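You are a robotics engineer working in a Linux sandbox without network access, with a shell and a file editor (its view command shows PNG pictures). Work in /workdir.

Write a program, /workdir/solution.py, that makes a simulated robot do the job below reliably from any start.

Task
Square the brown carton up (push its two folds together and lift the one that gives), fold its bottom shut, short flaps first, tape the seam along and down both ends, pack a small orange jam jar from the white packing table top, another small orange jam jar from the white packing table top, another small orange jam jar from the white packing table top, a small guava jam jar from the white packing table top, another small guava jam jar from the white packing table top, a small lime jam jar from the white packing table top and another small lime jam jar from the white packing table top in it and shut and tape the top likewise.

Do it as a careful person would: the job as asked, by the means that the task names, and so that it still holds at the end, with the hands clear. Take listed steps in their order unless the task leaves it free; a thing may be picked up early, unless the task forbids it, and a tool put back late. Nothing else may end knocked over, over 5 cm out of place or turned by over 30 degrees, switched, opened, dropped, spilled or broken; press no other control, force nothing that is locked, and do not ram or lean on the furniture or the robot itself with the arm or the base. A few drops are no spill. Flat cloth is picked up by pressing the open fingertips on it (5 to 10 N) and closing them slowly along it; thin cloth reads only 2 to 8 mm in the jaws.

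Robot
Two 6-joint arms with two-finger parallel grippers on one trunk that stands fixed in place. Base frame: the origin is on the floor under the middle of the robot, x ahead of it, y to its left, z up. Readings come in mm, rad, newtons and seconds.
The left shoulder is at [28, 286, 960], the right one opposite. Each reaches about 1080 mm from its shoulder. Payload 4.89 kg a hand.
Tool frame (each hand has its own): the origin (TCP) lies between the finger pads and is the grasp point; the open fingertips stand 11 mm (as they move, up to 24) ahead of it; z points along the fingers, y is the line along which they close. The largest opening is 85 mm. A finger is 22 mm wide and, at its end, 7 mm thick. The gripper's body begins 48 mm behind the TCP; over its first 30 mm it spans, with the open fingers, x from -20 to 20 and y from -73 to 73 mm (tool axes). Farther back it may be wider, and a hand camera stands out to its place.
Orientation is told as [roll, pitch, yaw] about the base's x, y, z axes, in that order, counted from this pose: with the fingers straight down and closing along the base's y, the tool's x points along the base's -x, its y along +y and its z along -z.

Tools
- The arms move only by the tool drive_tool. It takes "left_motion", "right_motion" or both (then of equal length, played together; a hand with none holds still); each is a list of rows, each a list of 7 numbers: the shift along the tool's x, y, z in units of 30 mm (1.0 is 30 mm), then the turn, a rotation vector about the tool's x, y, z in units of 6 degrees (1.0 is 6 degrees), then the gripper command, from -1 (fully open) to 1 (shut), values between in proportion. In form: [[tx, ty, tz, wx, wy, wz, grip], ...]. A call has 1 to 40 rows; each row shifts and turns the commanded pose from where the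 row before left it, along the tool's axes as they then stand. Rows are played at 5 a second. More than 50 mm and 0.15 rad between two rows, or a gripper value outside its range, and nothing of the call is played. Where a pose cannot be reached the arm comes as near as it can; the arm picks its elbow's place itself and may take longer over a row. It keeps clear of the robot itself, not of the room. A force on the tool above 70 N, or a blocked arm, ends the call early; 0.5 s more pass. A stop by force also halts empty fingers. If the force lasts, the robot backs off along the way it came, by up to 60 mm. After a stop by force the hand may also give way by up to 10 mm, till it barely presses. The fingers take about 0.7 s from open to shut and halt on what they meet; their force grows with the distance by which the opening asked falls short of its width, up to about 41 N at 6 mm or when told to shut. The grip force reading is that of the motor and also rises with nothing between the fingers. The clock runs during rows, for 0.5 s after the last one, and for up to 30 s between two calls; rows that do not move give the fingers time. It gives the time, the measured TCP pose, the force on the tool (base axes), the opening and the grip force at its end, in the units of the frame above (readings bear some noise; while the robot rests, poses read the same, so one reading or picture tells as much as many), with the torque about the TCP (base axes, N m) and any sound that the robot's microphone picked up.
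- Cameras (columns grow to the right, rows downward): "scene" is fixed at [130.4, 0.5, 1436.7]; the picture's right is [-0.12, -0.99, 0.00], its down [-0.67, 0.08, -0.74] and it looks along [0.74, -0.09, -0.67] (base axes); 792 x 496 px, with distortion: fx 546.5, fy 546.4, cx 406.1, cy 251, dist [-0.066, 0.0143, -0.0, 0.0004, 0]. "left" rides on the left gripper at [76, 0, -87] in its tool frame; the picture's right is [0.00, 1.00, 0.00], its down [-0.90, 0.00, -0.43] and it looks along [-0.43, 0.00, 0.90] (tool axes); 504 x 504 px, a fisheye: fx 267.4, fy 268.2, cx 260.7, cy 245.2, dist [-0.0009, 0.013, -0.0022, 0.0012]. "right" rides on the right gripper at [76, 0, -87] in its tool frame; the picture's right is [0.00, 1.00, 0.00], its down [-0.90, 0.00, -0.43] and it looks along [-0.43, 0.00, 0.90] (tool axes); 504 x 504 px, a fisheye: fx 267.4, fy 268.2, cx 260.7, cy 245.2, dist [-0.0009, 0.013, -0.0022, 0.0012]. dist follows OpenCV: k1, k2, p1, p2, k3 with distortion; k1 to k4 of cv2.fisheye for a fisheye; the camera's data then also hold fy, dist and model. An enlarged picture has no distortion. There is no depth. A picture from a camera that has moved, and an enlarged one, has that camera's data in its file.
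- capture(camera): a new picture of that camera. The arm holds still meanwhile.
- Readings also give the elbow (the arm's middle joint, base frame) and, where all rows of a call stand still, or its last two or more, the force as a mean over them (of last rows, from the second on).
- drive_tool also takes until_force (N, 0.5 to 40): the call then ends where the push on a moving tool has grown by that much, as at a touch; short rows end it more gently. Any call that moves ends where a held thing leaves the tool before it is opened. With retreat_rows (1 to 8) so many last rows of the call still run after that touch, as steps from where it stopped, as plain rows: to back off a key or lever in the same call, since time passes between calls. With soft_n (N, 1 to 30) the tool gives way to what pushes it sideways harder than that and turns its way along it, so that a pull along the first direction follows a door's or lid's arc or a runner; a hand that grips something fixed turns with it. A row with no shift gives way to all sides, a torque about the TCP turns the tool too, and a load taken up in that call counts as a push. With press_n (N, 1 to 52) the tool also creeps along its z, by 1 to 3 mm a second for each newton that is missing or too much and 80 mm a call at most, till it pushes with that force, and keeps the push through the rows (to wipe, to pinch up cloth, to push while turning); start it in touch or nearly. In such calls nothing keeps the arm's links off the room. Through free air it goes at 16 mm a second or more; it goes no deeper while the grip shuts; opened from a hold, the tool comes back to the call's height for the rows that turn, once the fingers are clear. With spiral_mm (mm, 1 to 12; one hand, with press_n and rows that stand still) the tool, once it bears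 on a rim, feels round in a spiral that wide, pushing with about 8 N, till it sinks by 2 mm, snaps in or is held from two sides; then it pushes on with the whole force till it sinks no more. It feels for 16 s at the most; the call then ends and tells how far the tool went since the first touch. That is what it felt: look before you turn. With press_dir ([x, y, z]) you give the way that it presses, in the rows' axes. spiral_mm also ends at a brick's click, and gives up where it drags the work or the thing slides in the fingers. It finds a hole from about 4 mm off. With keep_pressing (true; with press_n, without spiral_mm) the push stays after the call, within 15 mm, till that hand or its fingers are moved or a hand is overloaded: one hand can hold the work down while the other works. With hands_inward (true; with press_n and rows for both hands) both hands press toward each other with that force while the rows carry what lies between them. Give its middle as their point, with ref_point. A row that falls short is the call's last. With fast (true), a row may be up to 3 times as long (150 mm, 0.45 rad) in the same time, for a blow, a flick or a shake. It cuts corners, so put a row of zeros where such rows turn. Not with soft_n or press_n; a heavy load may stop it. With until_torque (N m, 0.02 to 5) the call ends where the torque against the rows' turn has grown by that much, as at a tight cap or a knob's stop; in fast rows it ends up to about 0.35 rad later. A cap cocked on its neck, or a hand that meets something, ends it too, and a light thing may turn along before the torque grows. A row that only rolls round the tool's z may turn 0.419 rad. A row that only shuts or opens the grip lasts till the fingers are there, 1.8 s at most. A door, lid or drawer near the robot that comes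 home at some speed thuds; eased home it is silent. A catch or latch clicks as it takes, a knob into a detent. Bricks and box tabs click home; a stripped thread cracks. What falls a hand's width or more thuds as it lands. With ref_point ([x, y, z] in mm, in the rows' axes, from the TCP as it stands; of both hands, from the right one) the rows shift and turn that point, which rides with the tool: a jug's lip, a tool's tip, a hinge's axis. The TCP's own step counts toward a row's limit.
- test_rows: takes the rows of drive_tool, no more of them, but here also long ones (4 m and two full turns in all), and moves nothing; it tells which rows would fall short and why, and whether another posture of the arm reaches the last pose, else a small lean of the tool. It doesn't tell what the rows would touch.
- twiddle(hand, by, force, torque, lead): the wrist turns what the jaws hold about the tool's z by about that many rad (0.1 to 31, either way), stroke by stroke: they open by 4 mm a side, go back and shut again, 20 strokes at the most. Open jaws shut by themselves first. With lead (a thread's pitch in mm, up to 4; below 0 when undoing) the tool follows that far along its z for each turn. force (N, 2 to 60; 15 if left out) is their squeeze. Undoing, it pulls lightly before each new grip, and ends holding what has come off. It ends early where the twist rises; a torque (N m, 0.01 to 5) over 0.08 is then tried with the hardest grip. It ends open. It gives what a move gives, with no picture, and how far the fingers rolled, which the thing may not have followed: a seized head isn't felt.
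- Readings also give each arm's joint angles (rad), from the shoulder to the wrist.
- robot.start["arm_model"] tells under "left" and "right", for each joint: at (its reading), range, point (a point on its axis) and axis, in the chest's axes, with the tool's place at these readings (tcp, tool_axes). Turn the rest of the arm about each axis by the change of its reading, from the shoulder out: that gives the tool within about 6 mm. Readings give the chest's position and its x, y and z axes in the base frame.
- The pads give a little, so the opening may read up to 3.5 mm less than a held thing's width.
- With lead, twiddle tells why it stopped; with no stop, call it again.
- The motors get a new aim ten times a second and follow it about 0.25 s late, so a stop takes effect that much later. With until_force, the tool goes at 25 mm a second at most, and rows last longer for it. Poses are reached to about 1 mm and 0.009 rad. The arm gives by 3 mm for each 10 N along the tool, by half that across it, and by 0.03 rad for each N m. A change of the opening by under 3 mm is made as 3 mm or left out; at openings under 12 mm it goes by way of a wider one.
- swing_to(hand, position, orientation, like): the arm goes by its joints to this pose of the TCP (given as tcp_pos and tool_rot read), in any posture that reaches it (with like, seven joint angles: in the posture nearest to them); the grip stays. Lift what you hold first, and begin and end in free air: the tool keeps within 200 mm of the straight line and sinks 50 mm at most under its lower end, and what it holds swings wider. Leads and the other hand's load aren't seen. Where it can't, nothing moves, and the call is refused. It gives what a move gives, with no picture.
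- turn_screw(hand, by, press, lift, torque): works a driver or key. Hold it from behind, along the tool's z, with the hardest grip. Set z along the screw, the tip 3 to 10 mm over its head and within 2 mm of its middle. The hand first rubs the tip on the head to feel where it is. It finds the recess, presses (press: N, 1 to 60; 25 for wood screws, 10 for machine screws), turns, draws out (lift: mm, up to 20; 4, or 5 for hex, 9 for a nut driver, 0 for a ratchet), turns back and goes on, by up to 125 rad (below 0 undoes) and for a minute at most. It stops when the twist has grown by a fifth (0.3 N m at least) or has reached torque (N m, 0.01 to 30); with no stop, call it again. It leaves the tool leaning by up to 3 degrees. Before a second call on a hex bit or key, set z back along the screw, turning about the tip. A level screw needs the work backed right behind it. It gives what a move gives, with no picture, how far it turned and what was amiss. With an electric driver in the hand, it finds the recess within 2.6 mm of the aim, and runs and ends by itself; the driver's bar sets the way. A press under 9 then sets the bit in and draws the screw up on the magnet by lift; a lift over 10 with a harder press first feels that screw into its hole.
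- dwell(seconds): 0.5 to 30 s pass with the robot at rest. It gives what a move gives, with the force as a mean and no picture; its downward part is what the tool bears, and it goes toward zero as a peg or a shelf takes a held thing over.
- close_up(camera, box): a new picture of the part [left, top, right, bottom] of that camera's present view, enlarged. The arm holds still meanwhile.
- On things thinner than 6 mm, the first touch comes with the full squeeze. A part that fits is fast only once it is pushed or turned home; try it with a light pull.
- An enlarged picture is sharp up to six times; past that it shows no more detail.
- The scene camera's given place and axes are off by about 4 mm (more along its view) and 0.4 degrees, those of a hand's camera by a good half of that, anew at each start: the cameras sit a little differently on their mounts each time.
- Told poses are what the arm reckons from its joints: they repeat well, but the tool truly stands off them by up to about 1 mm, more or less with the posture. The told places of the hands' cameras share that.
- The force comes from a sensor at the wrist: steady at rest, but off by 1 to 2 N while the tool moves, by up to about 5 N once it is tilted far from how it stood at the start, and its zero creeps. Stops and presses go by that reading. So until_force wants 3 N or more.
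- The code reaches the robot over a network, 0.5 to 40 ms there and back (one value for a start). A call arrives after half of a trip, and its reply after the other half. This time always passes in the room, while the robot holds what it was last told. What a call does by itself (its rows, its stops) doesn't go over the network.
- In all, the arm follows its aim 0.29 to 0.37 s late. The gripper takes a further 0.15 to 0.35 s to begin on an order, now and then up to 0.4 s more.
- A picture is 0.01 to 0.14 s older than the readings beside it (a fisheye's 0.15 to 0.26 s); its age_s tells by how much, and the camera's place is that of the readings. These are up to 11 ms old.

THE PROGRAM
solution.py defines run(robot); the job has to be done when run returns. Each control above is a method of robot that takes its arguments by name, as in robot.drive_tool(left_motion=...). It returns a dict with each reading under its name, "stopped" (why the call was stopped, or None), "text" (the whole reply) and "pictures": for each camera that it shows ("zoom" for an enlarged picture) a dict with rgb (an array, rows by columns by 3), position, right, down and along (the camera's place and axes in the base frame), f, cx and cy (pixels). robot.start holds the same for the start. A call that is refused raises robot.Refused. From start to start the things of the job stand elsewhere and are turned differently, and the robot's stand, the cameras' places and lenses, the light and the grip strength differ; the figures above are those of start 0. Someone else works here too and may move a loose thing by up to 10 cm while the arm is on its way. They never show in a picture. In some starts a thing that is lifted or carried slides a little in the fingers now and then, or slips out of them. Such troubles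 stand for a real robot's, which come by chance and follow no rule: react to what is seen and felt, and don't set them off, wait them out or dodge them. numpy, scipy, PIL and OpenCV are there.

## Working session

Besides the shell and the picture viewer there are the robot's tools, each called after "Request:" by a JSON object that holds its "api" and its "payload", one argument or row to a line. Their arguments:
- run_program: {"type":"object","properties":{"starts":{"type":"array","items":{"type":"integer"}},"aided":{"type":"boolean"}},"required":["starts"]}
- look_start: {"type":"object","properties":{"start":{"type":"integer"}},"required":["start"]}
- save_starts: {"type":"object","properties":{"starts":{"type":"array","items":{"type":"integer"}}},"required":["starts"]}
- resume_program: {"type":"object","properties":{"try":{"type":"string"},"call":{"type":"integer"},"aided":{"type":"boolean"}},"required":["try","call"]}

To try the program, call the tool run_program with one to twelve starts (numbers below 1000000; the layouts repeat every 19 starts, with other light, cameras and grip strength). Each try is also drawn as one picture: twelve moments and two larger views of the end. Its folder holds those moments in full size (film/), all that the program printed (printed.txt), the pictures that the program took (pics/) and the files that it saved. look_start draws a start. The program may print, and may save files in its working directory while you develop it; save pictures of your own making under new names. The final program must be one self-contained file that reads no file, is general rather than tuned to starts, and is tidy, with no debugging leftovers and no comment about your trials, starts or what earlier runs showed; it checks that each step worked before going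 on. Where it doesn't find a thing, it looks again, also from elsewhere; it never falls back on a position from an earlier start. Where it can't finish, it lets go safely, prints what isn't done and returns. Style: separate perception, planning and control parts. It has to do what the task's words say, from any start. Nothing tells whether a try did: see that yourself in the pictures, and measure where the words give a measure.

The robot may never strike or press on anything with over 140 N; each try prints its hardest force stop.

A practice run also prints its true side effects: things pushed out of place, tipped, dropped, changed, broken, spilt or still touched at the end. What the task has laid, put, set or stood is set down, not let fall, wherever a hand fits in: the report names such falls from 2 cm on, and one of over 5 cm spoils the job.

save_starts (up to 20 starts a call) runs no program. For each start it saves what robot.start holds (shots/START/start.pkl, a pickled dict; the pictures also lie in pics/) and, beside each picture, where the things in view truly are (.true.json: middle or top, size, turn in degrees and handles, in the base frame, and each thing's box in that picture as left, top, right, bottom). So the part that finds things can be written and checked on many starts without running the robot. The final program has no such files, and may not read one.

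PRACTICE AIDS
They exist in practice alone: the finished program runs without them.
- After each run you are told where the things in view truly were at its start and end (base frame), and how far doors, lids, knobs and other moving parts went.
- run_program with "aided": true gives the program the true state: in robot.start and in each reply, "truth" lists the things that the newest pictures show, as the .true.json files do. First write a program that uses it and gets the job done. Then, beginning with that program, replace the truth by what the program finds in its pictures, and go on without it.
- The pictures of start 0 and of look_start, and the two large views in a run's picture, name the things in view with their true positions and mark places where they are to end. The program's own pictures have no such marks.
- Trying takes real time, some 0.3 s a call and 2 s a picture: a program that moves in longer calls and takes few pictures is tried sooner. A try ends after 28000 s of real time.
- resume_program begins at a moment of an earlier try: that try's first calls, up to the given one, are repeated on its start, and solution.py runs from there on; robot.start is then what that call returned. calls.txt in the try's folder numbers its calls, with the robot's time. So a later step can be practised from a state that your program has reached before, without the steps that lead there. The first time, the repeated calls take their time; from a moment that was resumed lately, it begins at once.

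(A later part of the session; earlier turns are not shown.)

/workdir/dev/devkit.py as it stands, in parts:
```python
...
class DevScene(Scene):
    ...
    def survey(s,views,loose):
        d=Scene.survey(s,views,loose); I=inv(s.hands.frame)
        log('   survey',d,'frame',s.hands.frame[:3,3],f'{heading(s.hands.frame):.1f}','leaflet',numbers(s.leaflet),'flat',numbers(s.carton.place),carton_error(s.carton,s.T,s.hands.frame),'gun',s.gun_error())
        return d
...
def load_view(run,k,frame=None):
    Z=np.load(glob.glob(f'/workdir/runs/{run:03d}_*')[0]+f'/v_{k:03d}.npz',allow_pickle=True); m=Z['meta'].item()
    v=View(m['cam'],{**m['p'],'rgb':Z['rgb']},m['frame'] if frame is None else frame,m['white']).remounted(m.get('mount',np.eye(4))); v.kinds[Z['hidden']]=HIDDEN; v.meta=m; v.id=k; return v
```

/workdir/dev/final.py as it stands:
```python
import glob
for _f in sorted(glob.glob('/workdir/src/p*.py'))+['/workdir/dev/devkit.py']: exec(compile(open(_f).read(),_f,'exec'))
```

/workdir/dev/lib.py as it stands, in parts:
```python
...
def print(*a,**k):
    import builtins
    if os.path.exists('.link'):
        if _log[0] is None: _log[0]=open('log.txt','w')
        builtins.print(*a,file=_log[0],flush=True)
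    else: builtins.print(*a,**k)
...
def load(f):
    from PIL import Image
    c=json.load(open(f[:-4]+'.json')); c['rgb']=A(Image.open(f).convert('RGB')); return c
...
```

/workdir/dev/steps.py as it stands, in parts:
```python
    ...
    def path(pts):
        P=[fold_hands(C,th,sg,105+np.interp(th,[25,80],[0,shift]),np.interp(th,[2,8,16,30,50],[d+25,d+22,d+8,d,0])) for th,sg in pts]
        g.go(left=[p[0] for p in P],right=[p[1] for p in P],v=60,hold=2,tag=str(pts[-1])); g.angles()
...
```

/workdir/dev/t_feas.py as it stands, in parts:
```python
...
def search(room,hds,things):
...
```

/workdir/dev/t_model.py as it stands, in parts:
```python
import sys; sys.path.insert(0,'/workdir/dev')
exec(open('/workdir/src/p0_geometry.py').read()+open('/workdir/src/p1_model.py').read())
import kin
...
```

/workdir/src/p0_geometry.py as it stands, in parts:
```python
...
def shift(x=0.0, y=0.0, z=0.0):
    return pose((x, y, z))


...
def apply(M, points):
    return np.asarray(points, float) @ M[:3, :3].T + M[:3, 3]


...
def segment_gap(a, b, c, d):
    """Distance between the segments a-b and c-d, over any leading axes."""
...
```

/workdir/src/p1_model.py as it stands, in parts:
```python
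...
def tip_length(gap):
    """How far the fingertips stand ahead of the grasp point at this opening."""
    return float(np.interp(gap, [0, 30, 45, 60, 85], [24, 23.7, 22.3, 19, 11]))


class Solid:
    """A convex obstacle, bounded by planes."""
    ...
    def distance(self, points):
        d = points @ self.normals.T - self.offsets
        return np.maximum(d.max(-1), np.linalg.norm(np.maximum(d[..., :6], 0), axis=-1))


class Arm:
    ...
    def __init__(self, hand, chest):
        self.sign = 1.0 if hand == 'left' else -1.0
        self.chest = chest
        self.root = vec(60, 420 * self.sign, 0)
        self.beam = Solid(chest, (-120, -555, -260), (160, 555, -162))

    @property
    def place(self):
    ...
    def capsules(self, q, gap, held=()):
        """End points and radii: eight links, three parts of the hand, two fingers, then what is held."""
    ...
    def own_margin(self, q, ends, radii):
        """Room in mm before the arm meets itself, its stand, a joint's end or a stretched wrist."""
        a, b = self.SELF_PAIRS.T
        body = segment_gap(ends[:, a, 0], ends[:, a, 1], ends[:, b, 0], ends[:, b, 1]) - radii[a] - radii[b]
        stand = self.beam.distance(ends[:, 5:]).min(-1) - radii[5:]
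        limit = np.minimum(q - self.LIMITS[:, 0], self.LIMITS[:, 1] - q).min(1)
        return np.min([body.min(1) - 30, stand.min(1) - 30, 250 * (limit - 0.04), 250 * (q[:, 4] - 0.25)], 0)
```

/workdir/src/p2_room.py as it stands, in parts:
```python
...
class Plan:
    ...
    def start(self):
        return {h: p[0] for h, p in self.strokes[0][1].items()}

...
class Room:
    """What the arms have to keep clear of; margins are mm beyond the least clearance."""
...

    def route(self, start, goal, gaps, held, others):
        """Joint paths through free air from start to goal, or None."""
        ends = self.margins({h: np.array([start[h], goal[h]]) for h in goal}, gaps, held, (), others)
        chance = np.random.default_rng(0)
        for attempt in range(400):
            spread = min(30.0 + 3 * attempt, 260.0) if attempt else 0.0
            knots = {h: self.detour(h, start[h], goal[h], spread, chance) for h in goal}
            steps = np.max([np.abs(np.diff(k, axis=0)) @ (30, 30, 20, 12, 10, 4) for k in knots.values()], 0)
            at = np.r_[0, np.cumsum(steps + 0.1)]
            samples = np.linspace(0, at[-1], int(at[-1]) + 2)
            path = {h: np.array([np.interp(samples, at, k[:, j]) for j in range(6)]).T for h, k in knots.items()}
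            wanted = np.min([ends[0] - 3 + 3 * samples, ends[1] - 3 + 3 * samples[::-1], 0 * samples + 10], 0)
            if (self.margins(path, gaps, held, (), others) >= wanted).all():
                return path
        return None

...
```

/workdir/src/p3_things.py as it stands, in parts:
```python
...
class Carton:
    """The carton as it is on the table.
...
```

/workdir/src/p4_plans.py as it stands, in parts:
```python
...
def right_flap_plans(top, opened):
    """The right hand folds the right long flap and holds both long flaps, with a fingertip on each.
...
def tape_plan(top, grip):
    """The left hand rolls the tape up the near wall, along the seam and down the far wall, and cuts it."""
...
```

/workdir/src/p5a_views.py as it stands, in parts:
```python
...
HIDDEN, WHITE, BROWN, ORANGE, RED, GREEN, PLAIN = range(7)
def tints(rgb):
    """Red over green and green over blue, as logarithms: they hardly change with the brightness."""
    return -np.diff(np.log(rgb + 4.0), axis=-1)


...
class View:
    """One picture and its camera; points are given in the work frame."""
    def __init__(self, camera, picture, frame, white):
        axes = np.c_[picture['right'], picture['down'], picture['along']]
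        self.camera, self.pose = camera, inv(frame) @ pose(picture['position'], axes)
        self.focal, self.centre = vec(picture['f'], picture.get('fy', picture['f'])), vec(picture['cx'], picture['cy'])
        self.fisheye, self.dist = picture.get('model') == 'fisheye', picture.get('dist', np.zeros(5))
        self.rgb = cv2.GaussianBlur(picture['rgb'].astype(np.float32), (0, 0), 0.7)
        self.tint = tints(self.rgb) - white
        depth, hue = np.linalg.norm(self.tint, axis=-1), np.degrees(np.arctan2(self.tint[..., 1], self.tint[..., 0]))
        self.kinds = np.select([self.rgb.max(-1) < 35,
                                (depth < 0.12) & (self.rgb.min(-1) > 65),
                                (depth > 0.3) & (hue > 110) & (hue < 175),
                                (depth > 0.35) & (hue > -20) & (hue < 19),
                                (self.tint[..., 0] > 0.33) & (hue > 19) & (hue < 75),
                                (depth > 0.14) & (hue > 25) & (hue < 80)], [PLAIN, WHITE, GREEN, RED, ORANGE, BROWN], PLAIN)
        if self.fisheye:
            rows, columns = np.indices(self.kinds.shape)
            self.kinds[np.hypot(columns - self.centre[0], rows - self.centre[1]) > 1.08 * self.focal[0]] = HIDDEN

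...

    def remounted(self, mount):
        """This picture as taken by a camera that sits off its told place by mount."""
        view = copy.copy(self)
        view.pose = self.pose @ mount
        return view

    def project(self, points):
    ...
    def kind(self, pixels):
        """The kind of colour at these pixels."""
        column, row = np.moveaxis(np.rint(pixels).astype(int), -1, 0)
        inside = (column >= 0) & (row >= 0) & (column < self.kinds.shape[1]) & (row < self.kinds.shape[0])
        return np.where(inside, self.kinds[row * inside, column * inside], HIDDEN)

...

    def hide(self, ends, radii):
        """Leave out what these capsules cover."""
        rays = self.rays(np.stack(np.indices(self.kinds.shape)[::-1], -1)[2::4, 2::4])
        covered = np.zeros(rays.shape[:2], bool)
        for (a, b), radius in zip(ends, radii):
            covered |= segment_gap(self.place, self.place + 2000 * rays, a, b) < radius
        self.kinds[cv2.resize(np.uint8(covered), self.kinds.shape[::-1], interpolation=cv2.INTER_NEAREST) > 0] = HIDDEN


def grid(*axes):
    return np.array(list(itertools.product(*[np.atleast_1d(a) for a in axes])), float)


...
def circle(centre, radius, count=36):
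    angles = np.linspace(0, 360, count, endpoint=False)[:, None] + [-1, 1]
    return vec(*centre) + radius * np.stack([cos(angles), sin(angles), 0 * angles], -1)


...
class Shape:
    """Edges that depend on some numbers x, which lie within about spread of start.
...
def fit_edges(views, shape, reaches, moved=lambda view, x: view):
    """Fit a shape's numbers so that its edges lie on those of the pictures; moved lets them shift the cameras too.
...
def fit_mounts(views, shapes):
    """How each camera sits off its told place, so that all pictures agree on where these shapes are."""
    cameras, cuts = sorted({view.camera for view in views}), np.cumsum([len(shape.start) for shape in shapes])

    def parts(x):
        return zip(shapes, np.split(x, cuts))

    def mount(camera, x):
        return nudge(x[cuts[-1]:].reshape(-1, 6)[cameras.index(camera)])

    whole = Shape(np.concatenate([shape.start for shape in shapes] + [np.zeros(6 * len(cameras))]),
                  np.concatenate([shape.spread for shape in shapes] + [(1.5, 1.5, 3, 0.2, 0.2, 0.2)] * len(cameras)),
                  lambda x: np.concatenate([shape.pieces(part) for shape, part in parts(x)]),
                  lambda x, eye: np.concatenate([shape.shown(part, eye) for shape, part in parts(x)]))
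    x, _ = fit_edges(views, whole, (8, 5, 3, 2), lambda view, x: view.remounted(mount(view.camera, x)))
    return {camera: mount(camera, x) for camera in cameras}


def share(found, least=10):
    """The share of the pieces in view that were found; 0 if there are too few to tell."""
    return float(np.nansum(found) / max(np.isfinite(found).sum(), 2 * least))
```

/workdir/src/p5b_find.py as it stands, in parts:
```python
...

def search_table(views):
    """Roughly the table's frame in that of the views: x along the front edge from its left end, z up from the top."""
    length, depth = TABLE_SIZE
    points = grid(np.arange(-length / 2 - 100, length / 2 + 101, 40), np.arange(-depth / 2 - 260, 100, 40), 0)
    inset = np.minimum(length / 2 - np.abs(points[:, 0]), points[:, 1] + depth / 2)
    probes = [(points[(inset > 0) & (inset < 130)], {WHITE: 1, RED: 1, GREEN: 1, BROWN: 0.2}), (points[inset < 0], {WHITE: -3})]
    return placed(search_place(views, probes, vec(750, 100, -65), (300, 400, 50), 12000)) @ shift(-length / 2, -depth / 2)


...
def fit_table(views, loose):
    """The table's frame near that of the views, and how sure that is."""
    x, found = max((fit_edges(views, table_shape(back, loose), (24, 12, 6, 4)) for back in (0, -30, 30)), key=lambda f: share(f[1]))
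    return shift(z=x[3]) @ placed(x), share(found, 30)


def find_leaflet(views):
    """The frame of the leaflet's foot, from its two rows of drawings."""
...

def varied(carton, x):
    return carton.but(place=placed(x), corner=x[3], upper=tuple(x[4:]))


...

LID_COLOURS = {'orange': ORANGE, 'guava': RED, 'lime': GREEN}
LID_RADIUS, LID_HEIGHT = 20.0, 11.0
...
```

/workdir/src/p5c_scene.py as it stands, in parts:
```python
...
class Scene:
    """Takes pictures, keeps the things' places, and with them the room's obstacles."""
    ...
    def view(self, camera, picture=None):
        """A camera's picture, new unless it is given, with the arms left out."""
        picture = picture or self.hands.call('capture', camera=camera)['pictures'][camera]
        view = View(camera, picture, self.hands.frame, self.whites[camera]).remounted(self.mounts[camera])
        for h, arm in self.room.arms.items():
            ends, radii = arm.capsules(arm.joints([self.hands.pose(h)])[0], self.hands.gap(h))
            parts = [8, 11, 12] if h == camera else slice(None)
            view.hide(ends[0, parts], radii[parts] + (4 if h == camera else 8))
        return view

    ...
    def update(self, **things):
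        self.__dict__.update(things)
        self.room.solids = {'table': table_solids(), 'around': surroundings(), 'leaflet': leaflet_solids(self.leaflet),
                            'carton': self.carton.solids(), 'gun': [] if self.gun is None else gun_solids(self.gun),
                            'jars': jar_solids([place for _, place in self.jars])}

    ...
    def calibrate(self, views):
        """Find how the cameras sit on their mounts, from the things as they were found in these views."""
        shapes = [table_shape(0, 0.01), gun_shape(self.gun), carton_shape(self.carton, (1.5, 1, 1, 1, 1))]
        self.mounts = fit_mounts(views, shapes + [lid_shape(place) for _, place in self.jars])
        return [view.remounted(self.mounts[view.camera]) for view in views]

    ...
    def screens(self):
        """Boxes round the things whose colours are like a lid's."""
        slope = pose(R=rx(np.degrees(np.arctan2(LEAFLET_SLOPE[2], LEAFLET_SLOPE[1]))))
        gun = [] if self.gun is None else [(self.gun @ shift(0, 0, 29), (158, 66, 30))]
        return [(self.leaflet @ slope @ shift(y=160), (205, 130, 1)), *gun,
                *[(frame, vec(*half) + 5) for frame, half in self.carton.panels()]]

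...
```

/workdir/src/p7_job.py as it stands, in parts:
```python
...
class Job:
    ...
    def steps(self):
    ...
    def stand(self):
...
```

```bash
cd /workdir && python3 - <<'E'
import pickle,glob
T=pickle.load(open(sorted(glob.glob('runs/*/tests.pkl'))[-1],'rb'))
for i in (0,1,2,171,172): print(T[i][1][:600].replace('\n',' | ')); print()
E
```

```text
left hand would fall short: row 28, 29, 30, 31, 32, 33, 34, 35, 36, 37, 38, 39, 40 (row 28: the arm would meet the robot's body; short by 3.0 mm and 0.017 rad; no clear posture reaches the last pose from here)

right hand would fall short: row 27, 28, 29, 30, 31, 32, 33, 34, 35, 36, 37, 38, 39, 40 (row 27: the arm would meet the robot's body; short by 4.0 mm and 0.035 rad; no clear posture reaches the last pose from here; it does with the tool turned by [-0.506, -0.035, 0.157] rad about the base axes)

left hand would fall short: row 31, 32, 33, 34, 35, 36, 37, 38, 39, 40 (row 31: the arm would meet the robot's body; short by 4.0 mm and 0.035 rad; no clear posture reaches the last pose from here; it does with the tool turned by [0.314, -0.052, -0.401] rad about the base axes)

every row is in reach

right hand would fall short: row 34 (row 34: the arm would meet the other arm; short by 5.0 mm and 0.017 rad; another posture of the arm reaches the last pose)
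```

```bash
cd /workdir && cat > dev/t_self.py <<'E'
import sys,re; sys.path.insert(0,'/workdir/dev')
from final import *
T=pickle.load(open(glob.glob('/workdir/runs/046*/tests.pkl')[0],'rb')); room=Room(shift(z=960)); R=[]
for Q,t in T:
    m=re.search(r'\(row (\d+): ([^;]*)',t); row=int(m.group(1)) if m else None; why_=m.group(2)[-22:] if m else 'ok'
    k=row if row else 40
    if len(Q)==1:
        (h,q),=Q.items(); A=room.arms[h]; e,r=A.capsules(q[k:k+1],85); a,b=A.SELF_PAIRS.T
        body=(segment_gap(e[:,a,0],e[:,a,1],e[:,b,0],e[:,b,1])-r[a]-r[b])[0]; st=(A.beam.distance(e[:,5:]).min(-1)-r[5:])[0]
        R.append((why_,('self',*map(int,A.SELF_PAIRS[body.argmin()])) if body.min()<st.min() else ('beam',int(st.argmin()+5)),min(body.min(),st.min())))
    else:
        (e,r),(e2,r2)=[room.arms[h].capsules(q[k:k+1],85) for h,q in Q.items()]
        D=segment_gap(e[0,:,None,0],e[0,:,None,1],e2[0,None,:,0],e2[0,None,:,1])-r[:,None]-r2; i,j=sorted(np.unravel_index(D.argmin(),D.shape))
        R.append((why_,('pair',int(i),int(j)),D.min()))
import collections
G=collections.defaultdict(list)
for w,k,g in R: G[w,k].append(round(g))
for k in sorted(G): print(k,sorted(G[k]))
E
python3 dev/t_self.py
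```

```text
(" meet the robot's body", ('beam', 8)) [1]
(" meet the robot's body", ('beam', 9)) [-3]
(" meet the robot's body", ('beam', 10)) [-1]
(" meet the robot's body", ('beam', 11)) [-2, 1, 2, 2, 2, 3, 3, 3, 4, 5, 5, 6, 6, 8, 11]
(" meet the robot's body", ('beam', 12)) [-4, -3, -2, 1, 2, 2, 2, 2, 2, 2, 2, 2, 2, 3, 4, 5, 6, 15]
(" meet the robot's body", ('pair', 8, 11)) [60]
(" meet the robot's body", ('self', 8, 1)) [11, 13, 13, 14, 15, 24, 25, 29]
(" meet the robot's body", ('self', 9, 1)) [9, 12, 13, 13, 13, 13, 14, 16, 17, 17, 21]
(" meet the robot's body", ('self', 9, 2)) [14, 21]
(" meet the robot's body", ('self', 10, 1)) [10]
(" meet the robot's body", ('self', 11, 0)) [4, 7, 17, 17, 21, 25, 29, 37]
(" meet the robot's body", ('self', 11, 1)) [10, 12, 13, 15, 16, 16, 16, 16, 18, 18, 18, 18, 18, 19, 19, 20, 20, 20, 20, 21, 21, 21, 21, 21, 22, 22, 23, 24, 24, 25, 25, 26, 26, 27, 28, 29, 38, 38, 38, 64, 69]
(" meet the robot's body", ('self', 11, 2)) [15, 19, 21, 23, 23, 25, 25, 28]
(" meet the robot's body", ('self', 12, 0)) [16, 20, 28]
(" meet the robot's body", ('self', 12, 1)) [8, 10, 10, 11, 12, 13, 14, 16, 16, 19, 19, 20, 20, 20, 20, 21, 21, 21, 21, 22, 23, 23, 23, 23, 24, 25, 25, 25, 25, 25, 26, 26, 27, 27, 28, 29, 29, 34]
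(" meet the robot's body", ('self', 12, 2)) [3, 18, 20, 21, 22, 24, 26, 26, 27, 42]
('ok', ('pair', 6, 6)) [-45, -36, -33, -31]
('ok', ('pair', 6, 7)) [-65, -54, -49, -45, -42, -37, -36, -29, -19]
('ok', ('pair', 6, 9)) [-49]
('ok', ('pair', 7, 7)) [-67, -60, -47]
('ok', ('pair', 7, 8)) [-58, -52, -49, -48, -47, -46, -37, -37]
('ok', ('pair', 7, 9)) [-57, -51, -47, -45, -38, -36]
('ok', ('pair', 7, 10)) [-56, -39, -36]
('ok', ('pair', 8, 8)) [-45, -42, -40, -38, -38, -34, -28, -22]
('ok', ('pair', 8, 9)) [-37, -22]
('ok', ('self', 9, 4)) [3, 4]
('ok', ('self', 11, 1)) [-3]
('ok', ('self', 12, 1)) [-14]
('uld meet the other arm', ('pair', 4, 6)) [11]
('uld meet the other arm', ('pair', 6, 7)) [-13, -12, -6, -5, -5, -4, -2, -1, -1, 0, 1]
('uld meet the other arm', ('pair', 6, 9)) [-11]
('uld meet the other arm', ('pair', 7, 7)) [-7, -6, -5, -4, -4, -4, -3, -2, -1, -1, 2, 2]
('uld meet the other arm', ('pair', 7, 8)) [-27, -16, -3]
('uld meet the other arm', ('pair', 7, 9)) [-38, -37, -21, -6, -3]
('uld meet the other arm', ('pair', 7, 10)) [-19]
('uld meet the other arm', ('pair', 7, 11)) [-15]
('uld meet the other arm', ('pair', 8, 8)) [-42, -41, -30, -15, -14, -9]
('uld meet the other arm', ('pair', 8, 9)) [-9]
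('uld meet the other arm', ('pair', 8, 10)) [-37]
('uld meet the other arm', ('pair', 8, 12)) [-21]
('uld meet the other arm', ('pair', 10, 10)) [-25]
```

```bash
cd /workdir && cat >> dev/t_self.py <<'E'
print()
def mast(h,q):
    e,r=room.arms[h].capsules(q[None],85); d=segment_gap(e[0,:,0],e[0,:,1],vec(-100,0,800),vec(-100,0,1500))-r; return int(d.argmin()),round(d.min())
L=[]
for (Q,t),(w,k,g) in zip(T,R):
    m=re.search(r'\(row (\d+)',t); row=int(m.group(1)) if m else 40
    ms=min((mast(h,q[row]) for h,q in Q.items()),key=lambda a:a[1])
    if 'body' in w and g>30 or ms[1]<75: print(w,k,round(g),ms,[np.round(q[row],2).tolist() for q in Q.values()])
print(mast('right',vec(-1.26,-.95,2.51,1.59,1.25,.54)),mast('right',vec(-1.28,-.95,2.5,1.55,1.26,.8)))
E
python3 dev/t_self.py | sed -n '/^$/,$p'
```

```text
 meet the robot's body ('self', 11, 1) 38 (1, 240) [[0.42, -0.43, 2.3, 0.91, 2.11, -1.05]]
 meet the robot's body ('self', 11, 1) 38 (3, 29) [[-0.79, -0.89, 2.39, 1.41, 1.55, 1.11]]
 meet the robot's body ('self', 12, 2) 42 (3, 38) [[-1.0, -0.94, 2.18, 0.86, 1.35, 0.34]]
 meet the robot's body ('beam', 12) 15 (11, 40) [[0.99, 0.14, 2.35, 1.86, 0.91, -0.56]]
 meet the robot's body ('self', 11, 1) 64 (3, 28) [[-0.83, -0.9, 2.21, 1.17, 1.49, 1.3]]
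 meet the robot's body ('self', 11, 1) 69 (3, 31) [[-0.75, -0.89, 2.3, 1.36, 1.59, -0.97]]
 meet the robot's body ('self', 11, 0) 37 (3, 36) [[-1.1, -0.98, 2.53, 1.57, 2.14, -1.14]]
 meet the robot's body ('self', 8, 1) 24 (3, 37) [[-0.78, -0.86, 2.41, 0.86, 0.93, -0.15]]
 meet the robot's body ('self', 12, 1) 34 (7, 209) [[0.88, -0.48, 2.31, 1.0, 2.13, 2.11]]
 meet the robot's body ('self', 11, 2) 15 (3, 48) [[-0.94, -0.88, 2.25, 0.74, 1.37, -1.78]]
 meet the robot's body ('self', 11, 1) 16 (3, 59) [[-0.85, -0.8, 2.38, 1.13, 1.48, -0.48]]
 meet the robot's body ('self', 11, 1) 38 (3, 218) [[-0.65, -0.29, 2.54, 1.59, 1.73, 2.1]]
 meet the robot's body ('pair', 8, 11) 60 (2, 210) [[0.84, 0.96, 2.13, 3.83, 2.15, 2.38], [0.65, 0.39, 1.71, 1.87, 1.81, -0.15]]
(3, 48) (3, 50)
```

```bash
cd /workdir
python3 - <<'E'
p='src/p1_model.py'; t=open(p).read()
t=t.replace("""(160, 555, -162))
""","""(160, 555, -162))
        self.mast = Solid(chest, (-120, -20, -162), (-80, 20, 560))
""")
t=t.replace("""        stand = self.beam.distance(ends[:, 5:]).min(-1) - radii[5:]
""","""        beam = self.beam.distance(ends[:, 5:]).min(-1) - radii[5:]
        mast = self.mast.distance(ends[:, 2:]).min(-1) - radii[2:]
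""")
t=t.replace("[body.min(1) - 30, stand.min(1) - 30, 250","[body.min(1) - 33, beam.min(1) - 22, mast.min(1) - 35, 250")
open(p,'w').write(t)

p='src/p2_room.py'; t=open(p).read()
t=t.replace('''    def route(self, start, goal, gaps, held, others):
        """Joint paths through free air from start to goal, or None."""''','''    def route(self, start, goal, gaps, held, others, seed=0):
        """Joint paths through free air from start to goal, or None; with a seed, not the straight way."""''')
t=t.replace("""        chance = np.random.default_rng(0)
        for attempt in range(400):""","""        chance = np.random.default_rng(seed)
        for attempt in range(20 * seed, 400):""")
open(p,'w').write(t)

p='src/p5a_views.py'; t=open(p).read()
t=t.replace('''    def remounted(self, mount):
        """This picture as taken by a camera that sits off its told place by mount."""
        view = copy.copy(self)
        view.pose = self.pose @ mount
        return view
''','''    def changed(self, frame=np.eye(4), mount=np.eye(4)):
        """This picture with points given in another frame, or with a camera that sits off its told place by mount."""
        view = copy.copy(self)
        view.pose = inv(frame) @ self.pose @ mount
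        return view
''')
t=t.replace("view.remounted(mount(view.camera, x))","view.changed(mount=mount(view.camera, x))")
open(p,'w').write(t)

p='src/p5b_find.py'; t=open(p).read()
t=t.replace('''def search_table(views):
    """Roughly the table's frame in that of the views: x along the front edge from its left end, z up from the top."""''','''def search_table(views, angle):
    """Roughly the frame of a table that is turned by about angle: x along its front edge from the left end, z up."""''')
t=t.replace("vec(750, 100, -65), (300, 400, 50), 12000))","vec(700, 0, angle), (300, 480, 25), 6000))")
t=t.replace('''def varied(carton''','''def find_table(views):
    """The frame of the white table with the leaflet on it, and how sure that is."""
    found = []
    for angle in (-90, -45, 0, 45):
        rough = search_table(views, angle)
        fine, sure = fit_table([view.changed(rough) for view in views], 20)
        found.append((rough @ fine, min(sure, find_leaflet([view.changed(rough @ fine) for view in views])[1])))
    return max(found, key=lambda f: f[1])


def varied(carton''')
open(p,'w').write(t)

p='src/p5c_scene.py'; t=open(p).read()
t=t.replace(".remounted(self.mounts[camera])",".changed(mount=self.mounts[camera])").replace("view.remounted(self.mounts[view.camera])","view.changed(mount=self.mounts[view.camera])")
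open(p,'w').write(t)
p='dev/devkit.py'; t=open(p).read()
t=t.replace(".remounted(m.get('mount',np.eye(4)))",".changed(mount=m.get('mount',np.eye(4)))")
t+='''
def run_views(d,calibrated=True):
    """all views of a run folder in its last frame, with its last mounts"""
    H=pickle.load(open(d+'/steps.pkl','rb')); st=H[max(H)]; V=[]
    for f in sorted(glob.glob(d+'/v_*.npz')):
        Z=np.load(f,allow_pickle=True); m=Z['meta'].item(); v=View(m['cam'],{**m['p'],'rgb':Z['rgb']},st['hands'][2],m['white'])
        if calibrated and 'mounts' in st: v=v.changed(mount=st['mounts'][m['cam']])
        v.kinds[Z['hidden']]=HIDDEN; v.meta=m; v.id=int(f[-7:-4]); V.append(v)
    return V,st
'''
open(p,'w').write(t)
E
cat > dev/t_jars.py <<'E'
import sys,time; sys.path.insert(0,'/workdir/dev')
from final import *
D=[d for d in sorted(glob.glob('/workdir/runs/04[45]_*')) if os.path.exists(d+'/steps.pkl') and 'start11' not in d]
def data():
    for d in D:
        V,st=run_views(d); J={tuple(t['centre']):t['name'].split()[1] for v in V for t in v.meta['truth'] if 'jar' in t['name']}
        yield d,V,st,[(k,apply(inv(st['hands'][2]),c)*(1,1,0)) for c,k in J.items()]
if __name__=='__main__':
    X=[]
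    for d,V,st,J in data():
        H=[v for v in V if v.fisheye]
        for k,p in J:
            top=circle((0,0,0),1,24); 
            def pieces(x): return np.concatenate([top*x[2]+(x[0],x[1],x[3]),top*x[2]+(x[0],x[1],x[3]-x[4])])
            def shown(x,eye): return np.r_[np.ones(24,bool),((eye-(x[0],x[1],0)-top[:,0]*20)*top[:,0]).sum(1)>0]
            x,ok=fit_edges(H,Shape(vec(*p[:2],20,52,11),vec(3,3,2,3,3),pieces,shown),(4,2,1.5)); X.append(np.r_[x-(*p[:2],0,0,0),share(ok[:,:24])*10,share(ok[:,24:])*10])
        print(d[-12:],np.mean(X[-7:],0),np.std(X[-7:],0))
E
OMP_NUM_THREADS=1 python3 dev/t_jars.py
```

```text
/044_start12 [ 0.2 -1.1 19.8 51.6 14.7  9.1  8.1] [0.2 0.5 0.1 0.1 0.3 0.2 0.4]
/045_start13 [ 0.4 -0.5 19.9 52.2 14.2  9.1  8. ] [0.2 0.3 0.2 0.2 0.3 0.2 0.8]
s/045_start2 [ 2.1 -0.4 20.  51.9 14.5  9.1  7.8] [0.3 0.5 0.1 0.6 0.6 0.1 0.8]
s/045_start5 [-0.7  0.7 19.8 51.6 14.3  8.9  7.6] [0.4 0.8 0.2 0.4 0.5 0.3 1. ]
s/045_start8 [ 0.3 -2.1 19.9 51.8 14.5  9.   7.9] [0.1 0.2 0.1 0.2 0.2 0.1 1.1]
```

```bash
cd /workdir && python3 - <<'E'
p='src/p5b_find.py'; t=open(p).read()
a=t.index("LID_COLOURS = ")
t=t[:a]+'''LID_HUES = {'guava': (-25, 21), 'orange': (21, 100), 'lime': (110, 175)}
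LID_RADIUS, LID_HEIGHT = 20.0, 14.5


def lid_shape(place):
    """The upper rim of the lid of a jar that stands near place, and the near side of its lower one."""
    ring = circle((0, 0, 0), LID_RADIUS, 24)
    rims = np.concatenate([ring, ring - LID_HEIGHT * UP]) + (place[2] + JAR_HEIGHT) * UP
    return Shape(place[:2], vec(5, 5), lambda x: rims + (*x, 0),
                 lambda x, eye: np.r_[np.ones(len(ring), bool), ((eye - (*x, 0)) * ring[:, 0]).sum(1) > 3 * LID_RADIUS ** 2])


def lid_kind(views, place):
    """The kind of jam, from the strongest colours of the lid; None if it has none."""
    points = grid(*[(-11, -4, 4, 11)] * 2, (JAR_HEIGHT, JAR_HEIGHT - LID_HEIGHT)) + place
    tint = np.vstack([view.tints_at(view.project(points)) for view in views])
    tint = np.median(tint[np.argsort(-np.linalg.norm(tint, axis=1))[:max(len(tint) // 3, 1)]], 0)
    hue = np.degrees(np.arctan2(tint[1], tint[0]))
    return next((kind for kind, (low, high) in LID_HUES.items() if low < hue <= high and np.linalg.norm(tint) > 0.3), None)


def fit_lid(views, place):
    """The place of a standing jar, from the rims of its lid; and how sure that is."""
    x, found = fit_edges(views, lid_shape(place), (4, 2.5, 1.5))
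    return vec(*x, place[2]), share(found, 10)


def lid_scores(view, points, step):
    """How much like a lid's rim the picture is round each of a grid of points, and how much of that rim is in view."""
    pixels = view.project(points)
    colours, seen = view.colours(pixels), np.float32(view.kind(pixels) != HIDDEN)
    slopes = np.stack(np.gradient(np.log(colours + 12), axis=(0, 1)), -1)
    angles, score, total = np.arange(0, 360, 15), 0, 0
    for angle in angles:
        radial = vec(cos(angle), sin(angle))
        outward, round_ = (np.linalg.norm(slopes @ d, axis=-1) for d in (radial, radial[::-1] * (1, -1)))
        back = -np.rint(LID_RADIUS / step * radial).astype(int)
        score = score + np.roll(seen * (outward ** 2 - round_ ** 2) / (outward ** 2 + round_ ** 2 + 0.003), back, (0, 1))
        total = total + np.roll(seen, back, (0, 1))
    return score / len(angles), total / len(angles)


def find_jars(views, low, high, floor=0.0, step=2.0):
    """The kinds and places of the jars that stand on this floor between low and high, the surest first."""
    xs, ys = (np.arange(a - LID_RADIUS, b + LID_RADIUS, step) for a, b in zip(low, high))
    points = grid(xs, ys, floor + JAR_HEIGHT).reshape(len(xs), len(ys), 3)
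    score, seen = np.sum([lid_scores(view, points, step) for view in views], 0)
    score = score / np.maximum(seen, 0.85) * ((points[..., :2] > low) & (points[..., :2] < high)).all(-1)
    jars = []
    while score.max() > 0.3:
        peak = points[np.unravel_index(score.argmax(), score.shape)]
        place, sure = fit_lid(views, peak - JAR_HEIGHT * UP)
        jars.append((lid_kind(views, place), place, sure, score.max()))
        score *= np.linalg.norm(points - peak, axis=-1) > 1.8 * LID_RADIUS
    return jars
'''
open(p,'w').write(t)
p='src/p5a_views.py'; t=open(p).read()
t=t.replace('''    def hide(self, ends, radii):
        """Leave out what these capsules cover."""
        rays = self.rays(np.stack(np.indices(self.kinds.shape)[::-1], -1)[2::4, 2::4])
        covered = np.zeros(rays.shape[:2], bool)
        for (a, b), radius in zip(ends, radii):
            covered |= segment_gap(self.place, self.place + 2000 * rays, a, b) < radius
        self.kinds[cv2.resize(np.uint8(covered), self.kinds.shape[::-1], interpolation=cv2.INTER_NEAREST) > 0] = HIDDEN
''','''    def tints_at(self, pixels):
        """The tints at those of the pixels that are in view."""
        return tints(self.colours(pixels))[self.kind(pixels) != HIDDEN] - self.white

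    def without(self, capsules=(), boxes=()):
        """This picture less what lies in line with these capsules and boxes."""
        ends = self.place + 2000 * self.rays(np.stack(np.indices(self.kinds.shape)[::-1], -1)[2::4, 2::4])
        met = covered(boxes, self.place, ends)
        for (a, b), radius in capsules:
            met |= segment_gap(self.place, ends, a, b) < radius
        view = copy.copy(self)
        view.kinds = np.where(cv2.resize(np.uint8(met), self.kinds.shape[::-1], interpolation=cv2.INTER_NEAREST), HIDDEN, self.kinds)
        return view
''')
t=t.replace("""        self.tint = tints(self.rgb) - white
        depth, hue = np.linalg.norm(self.tint, axis=-1), np.degrees(np.arctan2(self.tint[..., 1], self.tint[..., 0]))
""","""        self.white, tint = white, tints(self.rgb) - white
        depth, hue = np.linalg.norm(tint, axis=-1), np.degrees(np.arctan2(tint[..., 1], tint[..., 0]))
""").replace("(self.tint[..., 0] > 0.33)","(tint[..., 0] > 0.33)")
open(p,'w').write(t)
E
cat > dev/t_jars2.py <<'E'
from t_jars import *
import collections
good=[];bad=[];miss=0;hue=collections.defaultdict(list);t0=time.time();n=0
for d,V,st,J in data():
    S=Scene.__new__(Scene); S.__dict__.update({**st['things'],'carton':Carton(**st['things']['carton'])}); B=S.screens()
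    H=[v.without(boxes=B) for v in V if v.fisheye]
    for W in [[v] for v in H]+[H[i:i+2] for i in range(0,len(H),2)]:
        F=find_jars(W,(200,20),(745,450)); n+=1
        for k,p,q,sc in F:
            kk,e=min(((kk,np.linalg.norm(p-j)) for kk,j in J),key=lambda a:a[1]); dist=min(np.linalg.norm(v.place-p) for v in W)
            (good if e<8 else bad).append((len(W),sc,q,e,dist,k==kk,k))
        for kk,j in J:
            vis=[v for v in W if (v.kind(v.project(circle(j+52*UP,22,12)[:,0]))!=HIDDEN).all()]
            if vis and not any(np.linalg.norm(p-j)<8 for _,p,_,_ in F): print('miss',d[-8:],[v.id for v in W],kk,round(min(np.linalg.norm(v.place-j) for v in vis)),end='; ')
print('\ntime',(time.time()-t0)/n)
G=np.array([g[:6] for g in good],float); print(len(G),'score pct',np.percentile(G[:,1],[1,5,20,50])*100,'q',np.percentile(G[:,2],[1,5,20,50])*100,'err',np.percentile(G[:,3],[50,90,99]),'wrong kind',[(g[6],round(g[4])) for g in good if not g[5]])
print(len(bad),sorted([(round(b[1],2),round(b[2],2),round(b[3]),b[6]) for b in bad],reverse=True)[:25])
E
cd dev; OMP_NUM_THREADS=1 python3 t_jars2.py | sed 's/np.float64//g'
```

```text
time 0.41930323441823325
334 score pct [34.2 50.8 66.3 79.1] q [60.  73.5 80.3 87. ] err [1.6 2.7 3.7] wrong kind [(None, 340)]
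581 [((0.63), 0.66, 19, 'guava'), ((0.63), 0.66, 19, 'guava'), ((0.59), 0.61, 282, None), ((0.58), 0.46, 43, 'guava'), ((0.56), 0.59, 22, 'orange'), ((0.56), 0.5, 18, 'orange'), ((0.56), 0.5, 18, 'orange'), ((0.55), 0.73, 23, 'orange'), ((0.55), 0.57, 55, 'orange'), ((0.55), 0.47, 40, None), ((0.55), 0.47, 40, None), ((0.54), 0.8, 36, 'orange'), ((0.53), 0.61, 17, 'orange'), ((0.53), 0.61, 17, 'orange'), ((0.53), 0.55, 24, 'orange'), ((0.53), 0.54, 42, None), ((0.53), 0.54, 30, 'lime'), ((0.53), 0.54, 30, 'lime'), ((0.53), 0.52, 11, 'guava'), ((0.53), 0.46, 44, 'orange'), ((0.53), 0.46, 44, 'orange'), ((0.53), 0.4, 75, 'guava'), ((0.53), 0.4, 75, 'guava'), ((0.52), 0.83, 40, 'guava'), ((0.52), 0.78, 40, 'guava')]
```

```bash
cd /workdir && python3 - <<'E'
p='src/p5b_find.py'; t=open(p).read()
a=t.index("    jars = []\n    while score.max() > 0.3")
t=t[:a]+'''    jars = []
    while score.max() > 0.45:
        peak = points[np.unravel_index(score.argmax(), score.shape)]
        place, sure = fit_lid(views, peak - JAR_HEIGHT * UP)
        kind = lid_kind(views, place)
        score *= np.linalg.norm(points - peak, axis=-1) > LID_RADIUS / 2
        if kind and sure > 0.68:
            jars.append((kind, place))
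            body = np.mean([segment_gap(view.place, 2 * points - view.place, place, place + 30 * UP) < JAR_RADIUS for view in views], 0)
            score *= (1 - 0.5 * body) * (np.linalg.norm(points - peak, axis=-1) > 1.9 * LID_RADIUS)
    return jars
'''
open(p,'w').write(t)
p='dev/t_jars2.py'; t=open(p).read()
t=t.replace("for k,p,q,sc in F:","for k,p in F:\n            q=fit_lid(W,p)[1]; sc=[i for i,f in enumerate(F) if f[1] is p][0]").replace("for _,p,_,_ in F","for _,p in F")
open(p,'w').write(t)
E
cd dev; OMP_NUM_THREADS=1 python3 t_jars2.py | sed 's/np.float64//g'
```

```text
miss _start12 [4] orange 340; miss _start13 [5] lime 703; miss 5_start2 [7, 8] guava 398; miss 5_start5 [3] lime 606; miss 5_start5 [5] orange 767; miss 5_start5 [5] lime 708; miss 5_start5 [6] orange 336; 
time 0.45412089824676516
327 score pct [  0.   0. 100. 300.] q [73.5 76.5 81.4 87.7] err [1.6 2.6 3.6] wrong kind []
3 [(5, 0.79, 34, 'lime'), (3, 0.77, 36, 'orange'), (1, 0.73, 23, 'orange')]
```

```bash
cd /workdir && cat > dev/t_aside.py <<'E'
import sys; sys.path.insert(0,'/workdir/dev')
from final import *
top=np.eye(4); A=Arm('right',np.eye(4))
def hand(M,gap=50):
    fingers=[((0,k*(gap/2+4),tip_length(gap)-9),(0,k*(gap/4+26),-40),9) for k in (1,-1)]
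    fingers+=[((0,k*(gap/2+4),0),(0,k*(gap/2+30),-28),11) for k in (1,-1)]
    return [(apply(M,a),apply(M,b),r) for a,b,r in A.HAND+fingers+[((0,0,-80),(0,0,-260),40)]]
roll=np.vstack([circle((36.3,9.4,z),52.5,72)[:,0] for z in (3,16,29,42,53)])
g=GUN_GRIPS[0]; T=tape_plan(top,g); S={n:p['left'] for n,p,_ in T.strokes}
def gap(G,M): P=apply(G@inv(g),roll); d=[segment_gap(P,P,a,b).min()-r for a,b,r in hand(M)]; return f'{min(d):.0f}({np.argmin(d)})'
print('roll centre at join',apply(S['join'][-1]@inv(g),(36.3,9.4,29)))
for H in right_flap_plans(top,0):
    K=[(n,M) for n,p,_ in H.strokes for M in p['right'] if n in('hold','aside')]
    print([gap(S['join'][-1],M) for n,M in K], 'along',[gap(G,K[-1][1]) for G in S['along']])
E
python3 dev/t_aside.py
```

```text
roll centre at join [-68.5  -0.  134.1]
['33(0)', '4(0)', '9(0)', '-0(0)', '40(0)', '57(5)', '56(5)', '62(5)'] along ['60(5)', '59(5)', '61(7)', '60(6)', '59(6)', '62(6)', '69(6)', '80(6)']
['33(0)', '4(0)', '9(0)', '-0(0)', '40(0)', '51(5)', '46(2)', '46(2)'] along ['44(2)', '46(2)', '47(7)', '47(7)', '44(2)', '49(2)', '58(0)', '69(0)']
['33(0)', '4(0)', '9(0)', '-0(0)', '40(0)', '40(2)', '32(2)', '33(2)'] along ['30(2)', '33(2)', '37(7)', '36(7)', '30(2)', '36(2)', '49(0)', '60(0)']
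```

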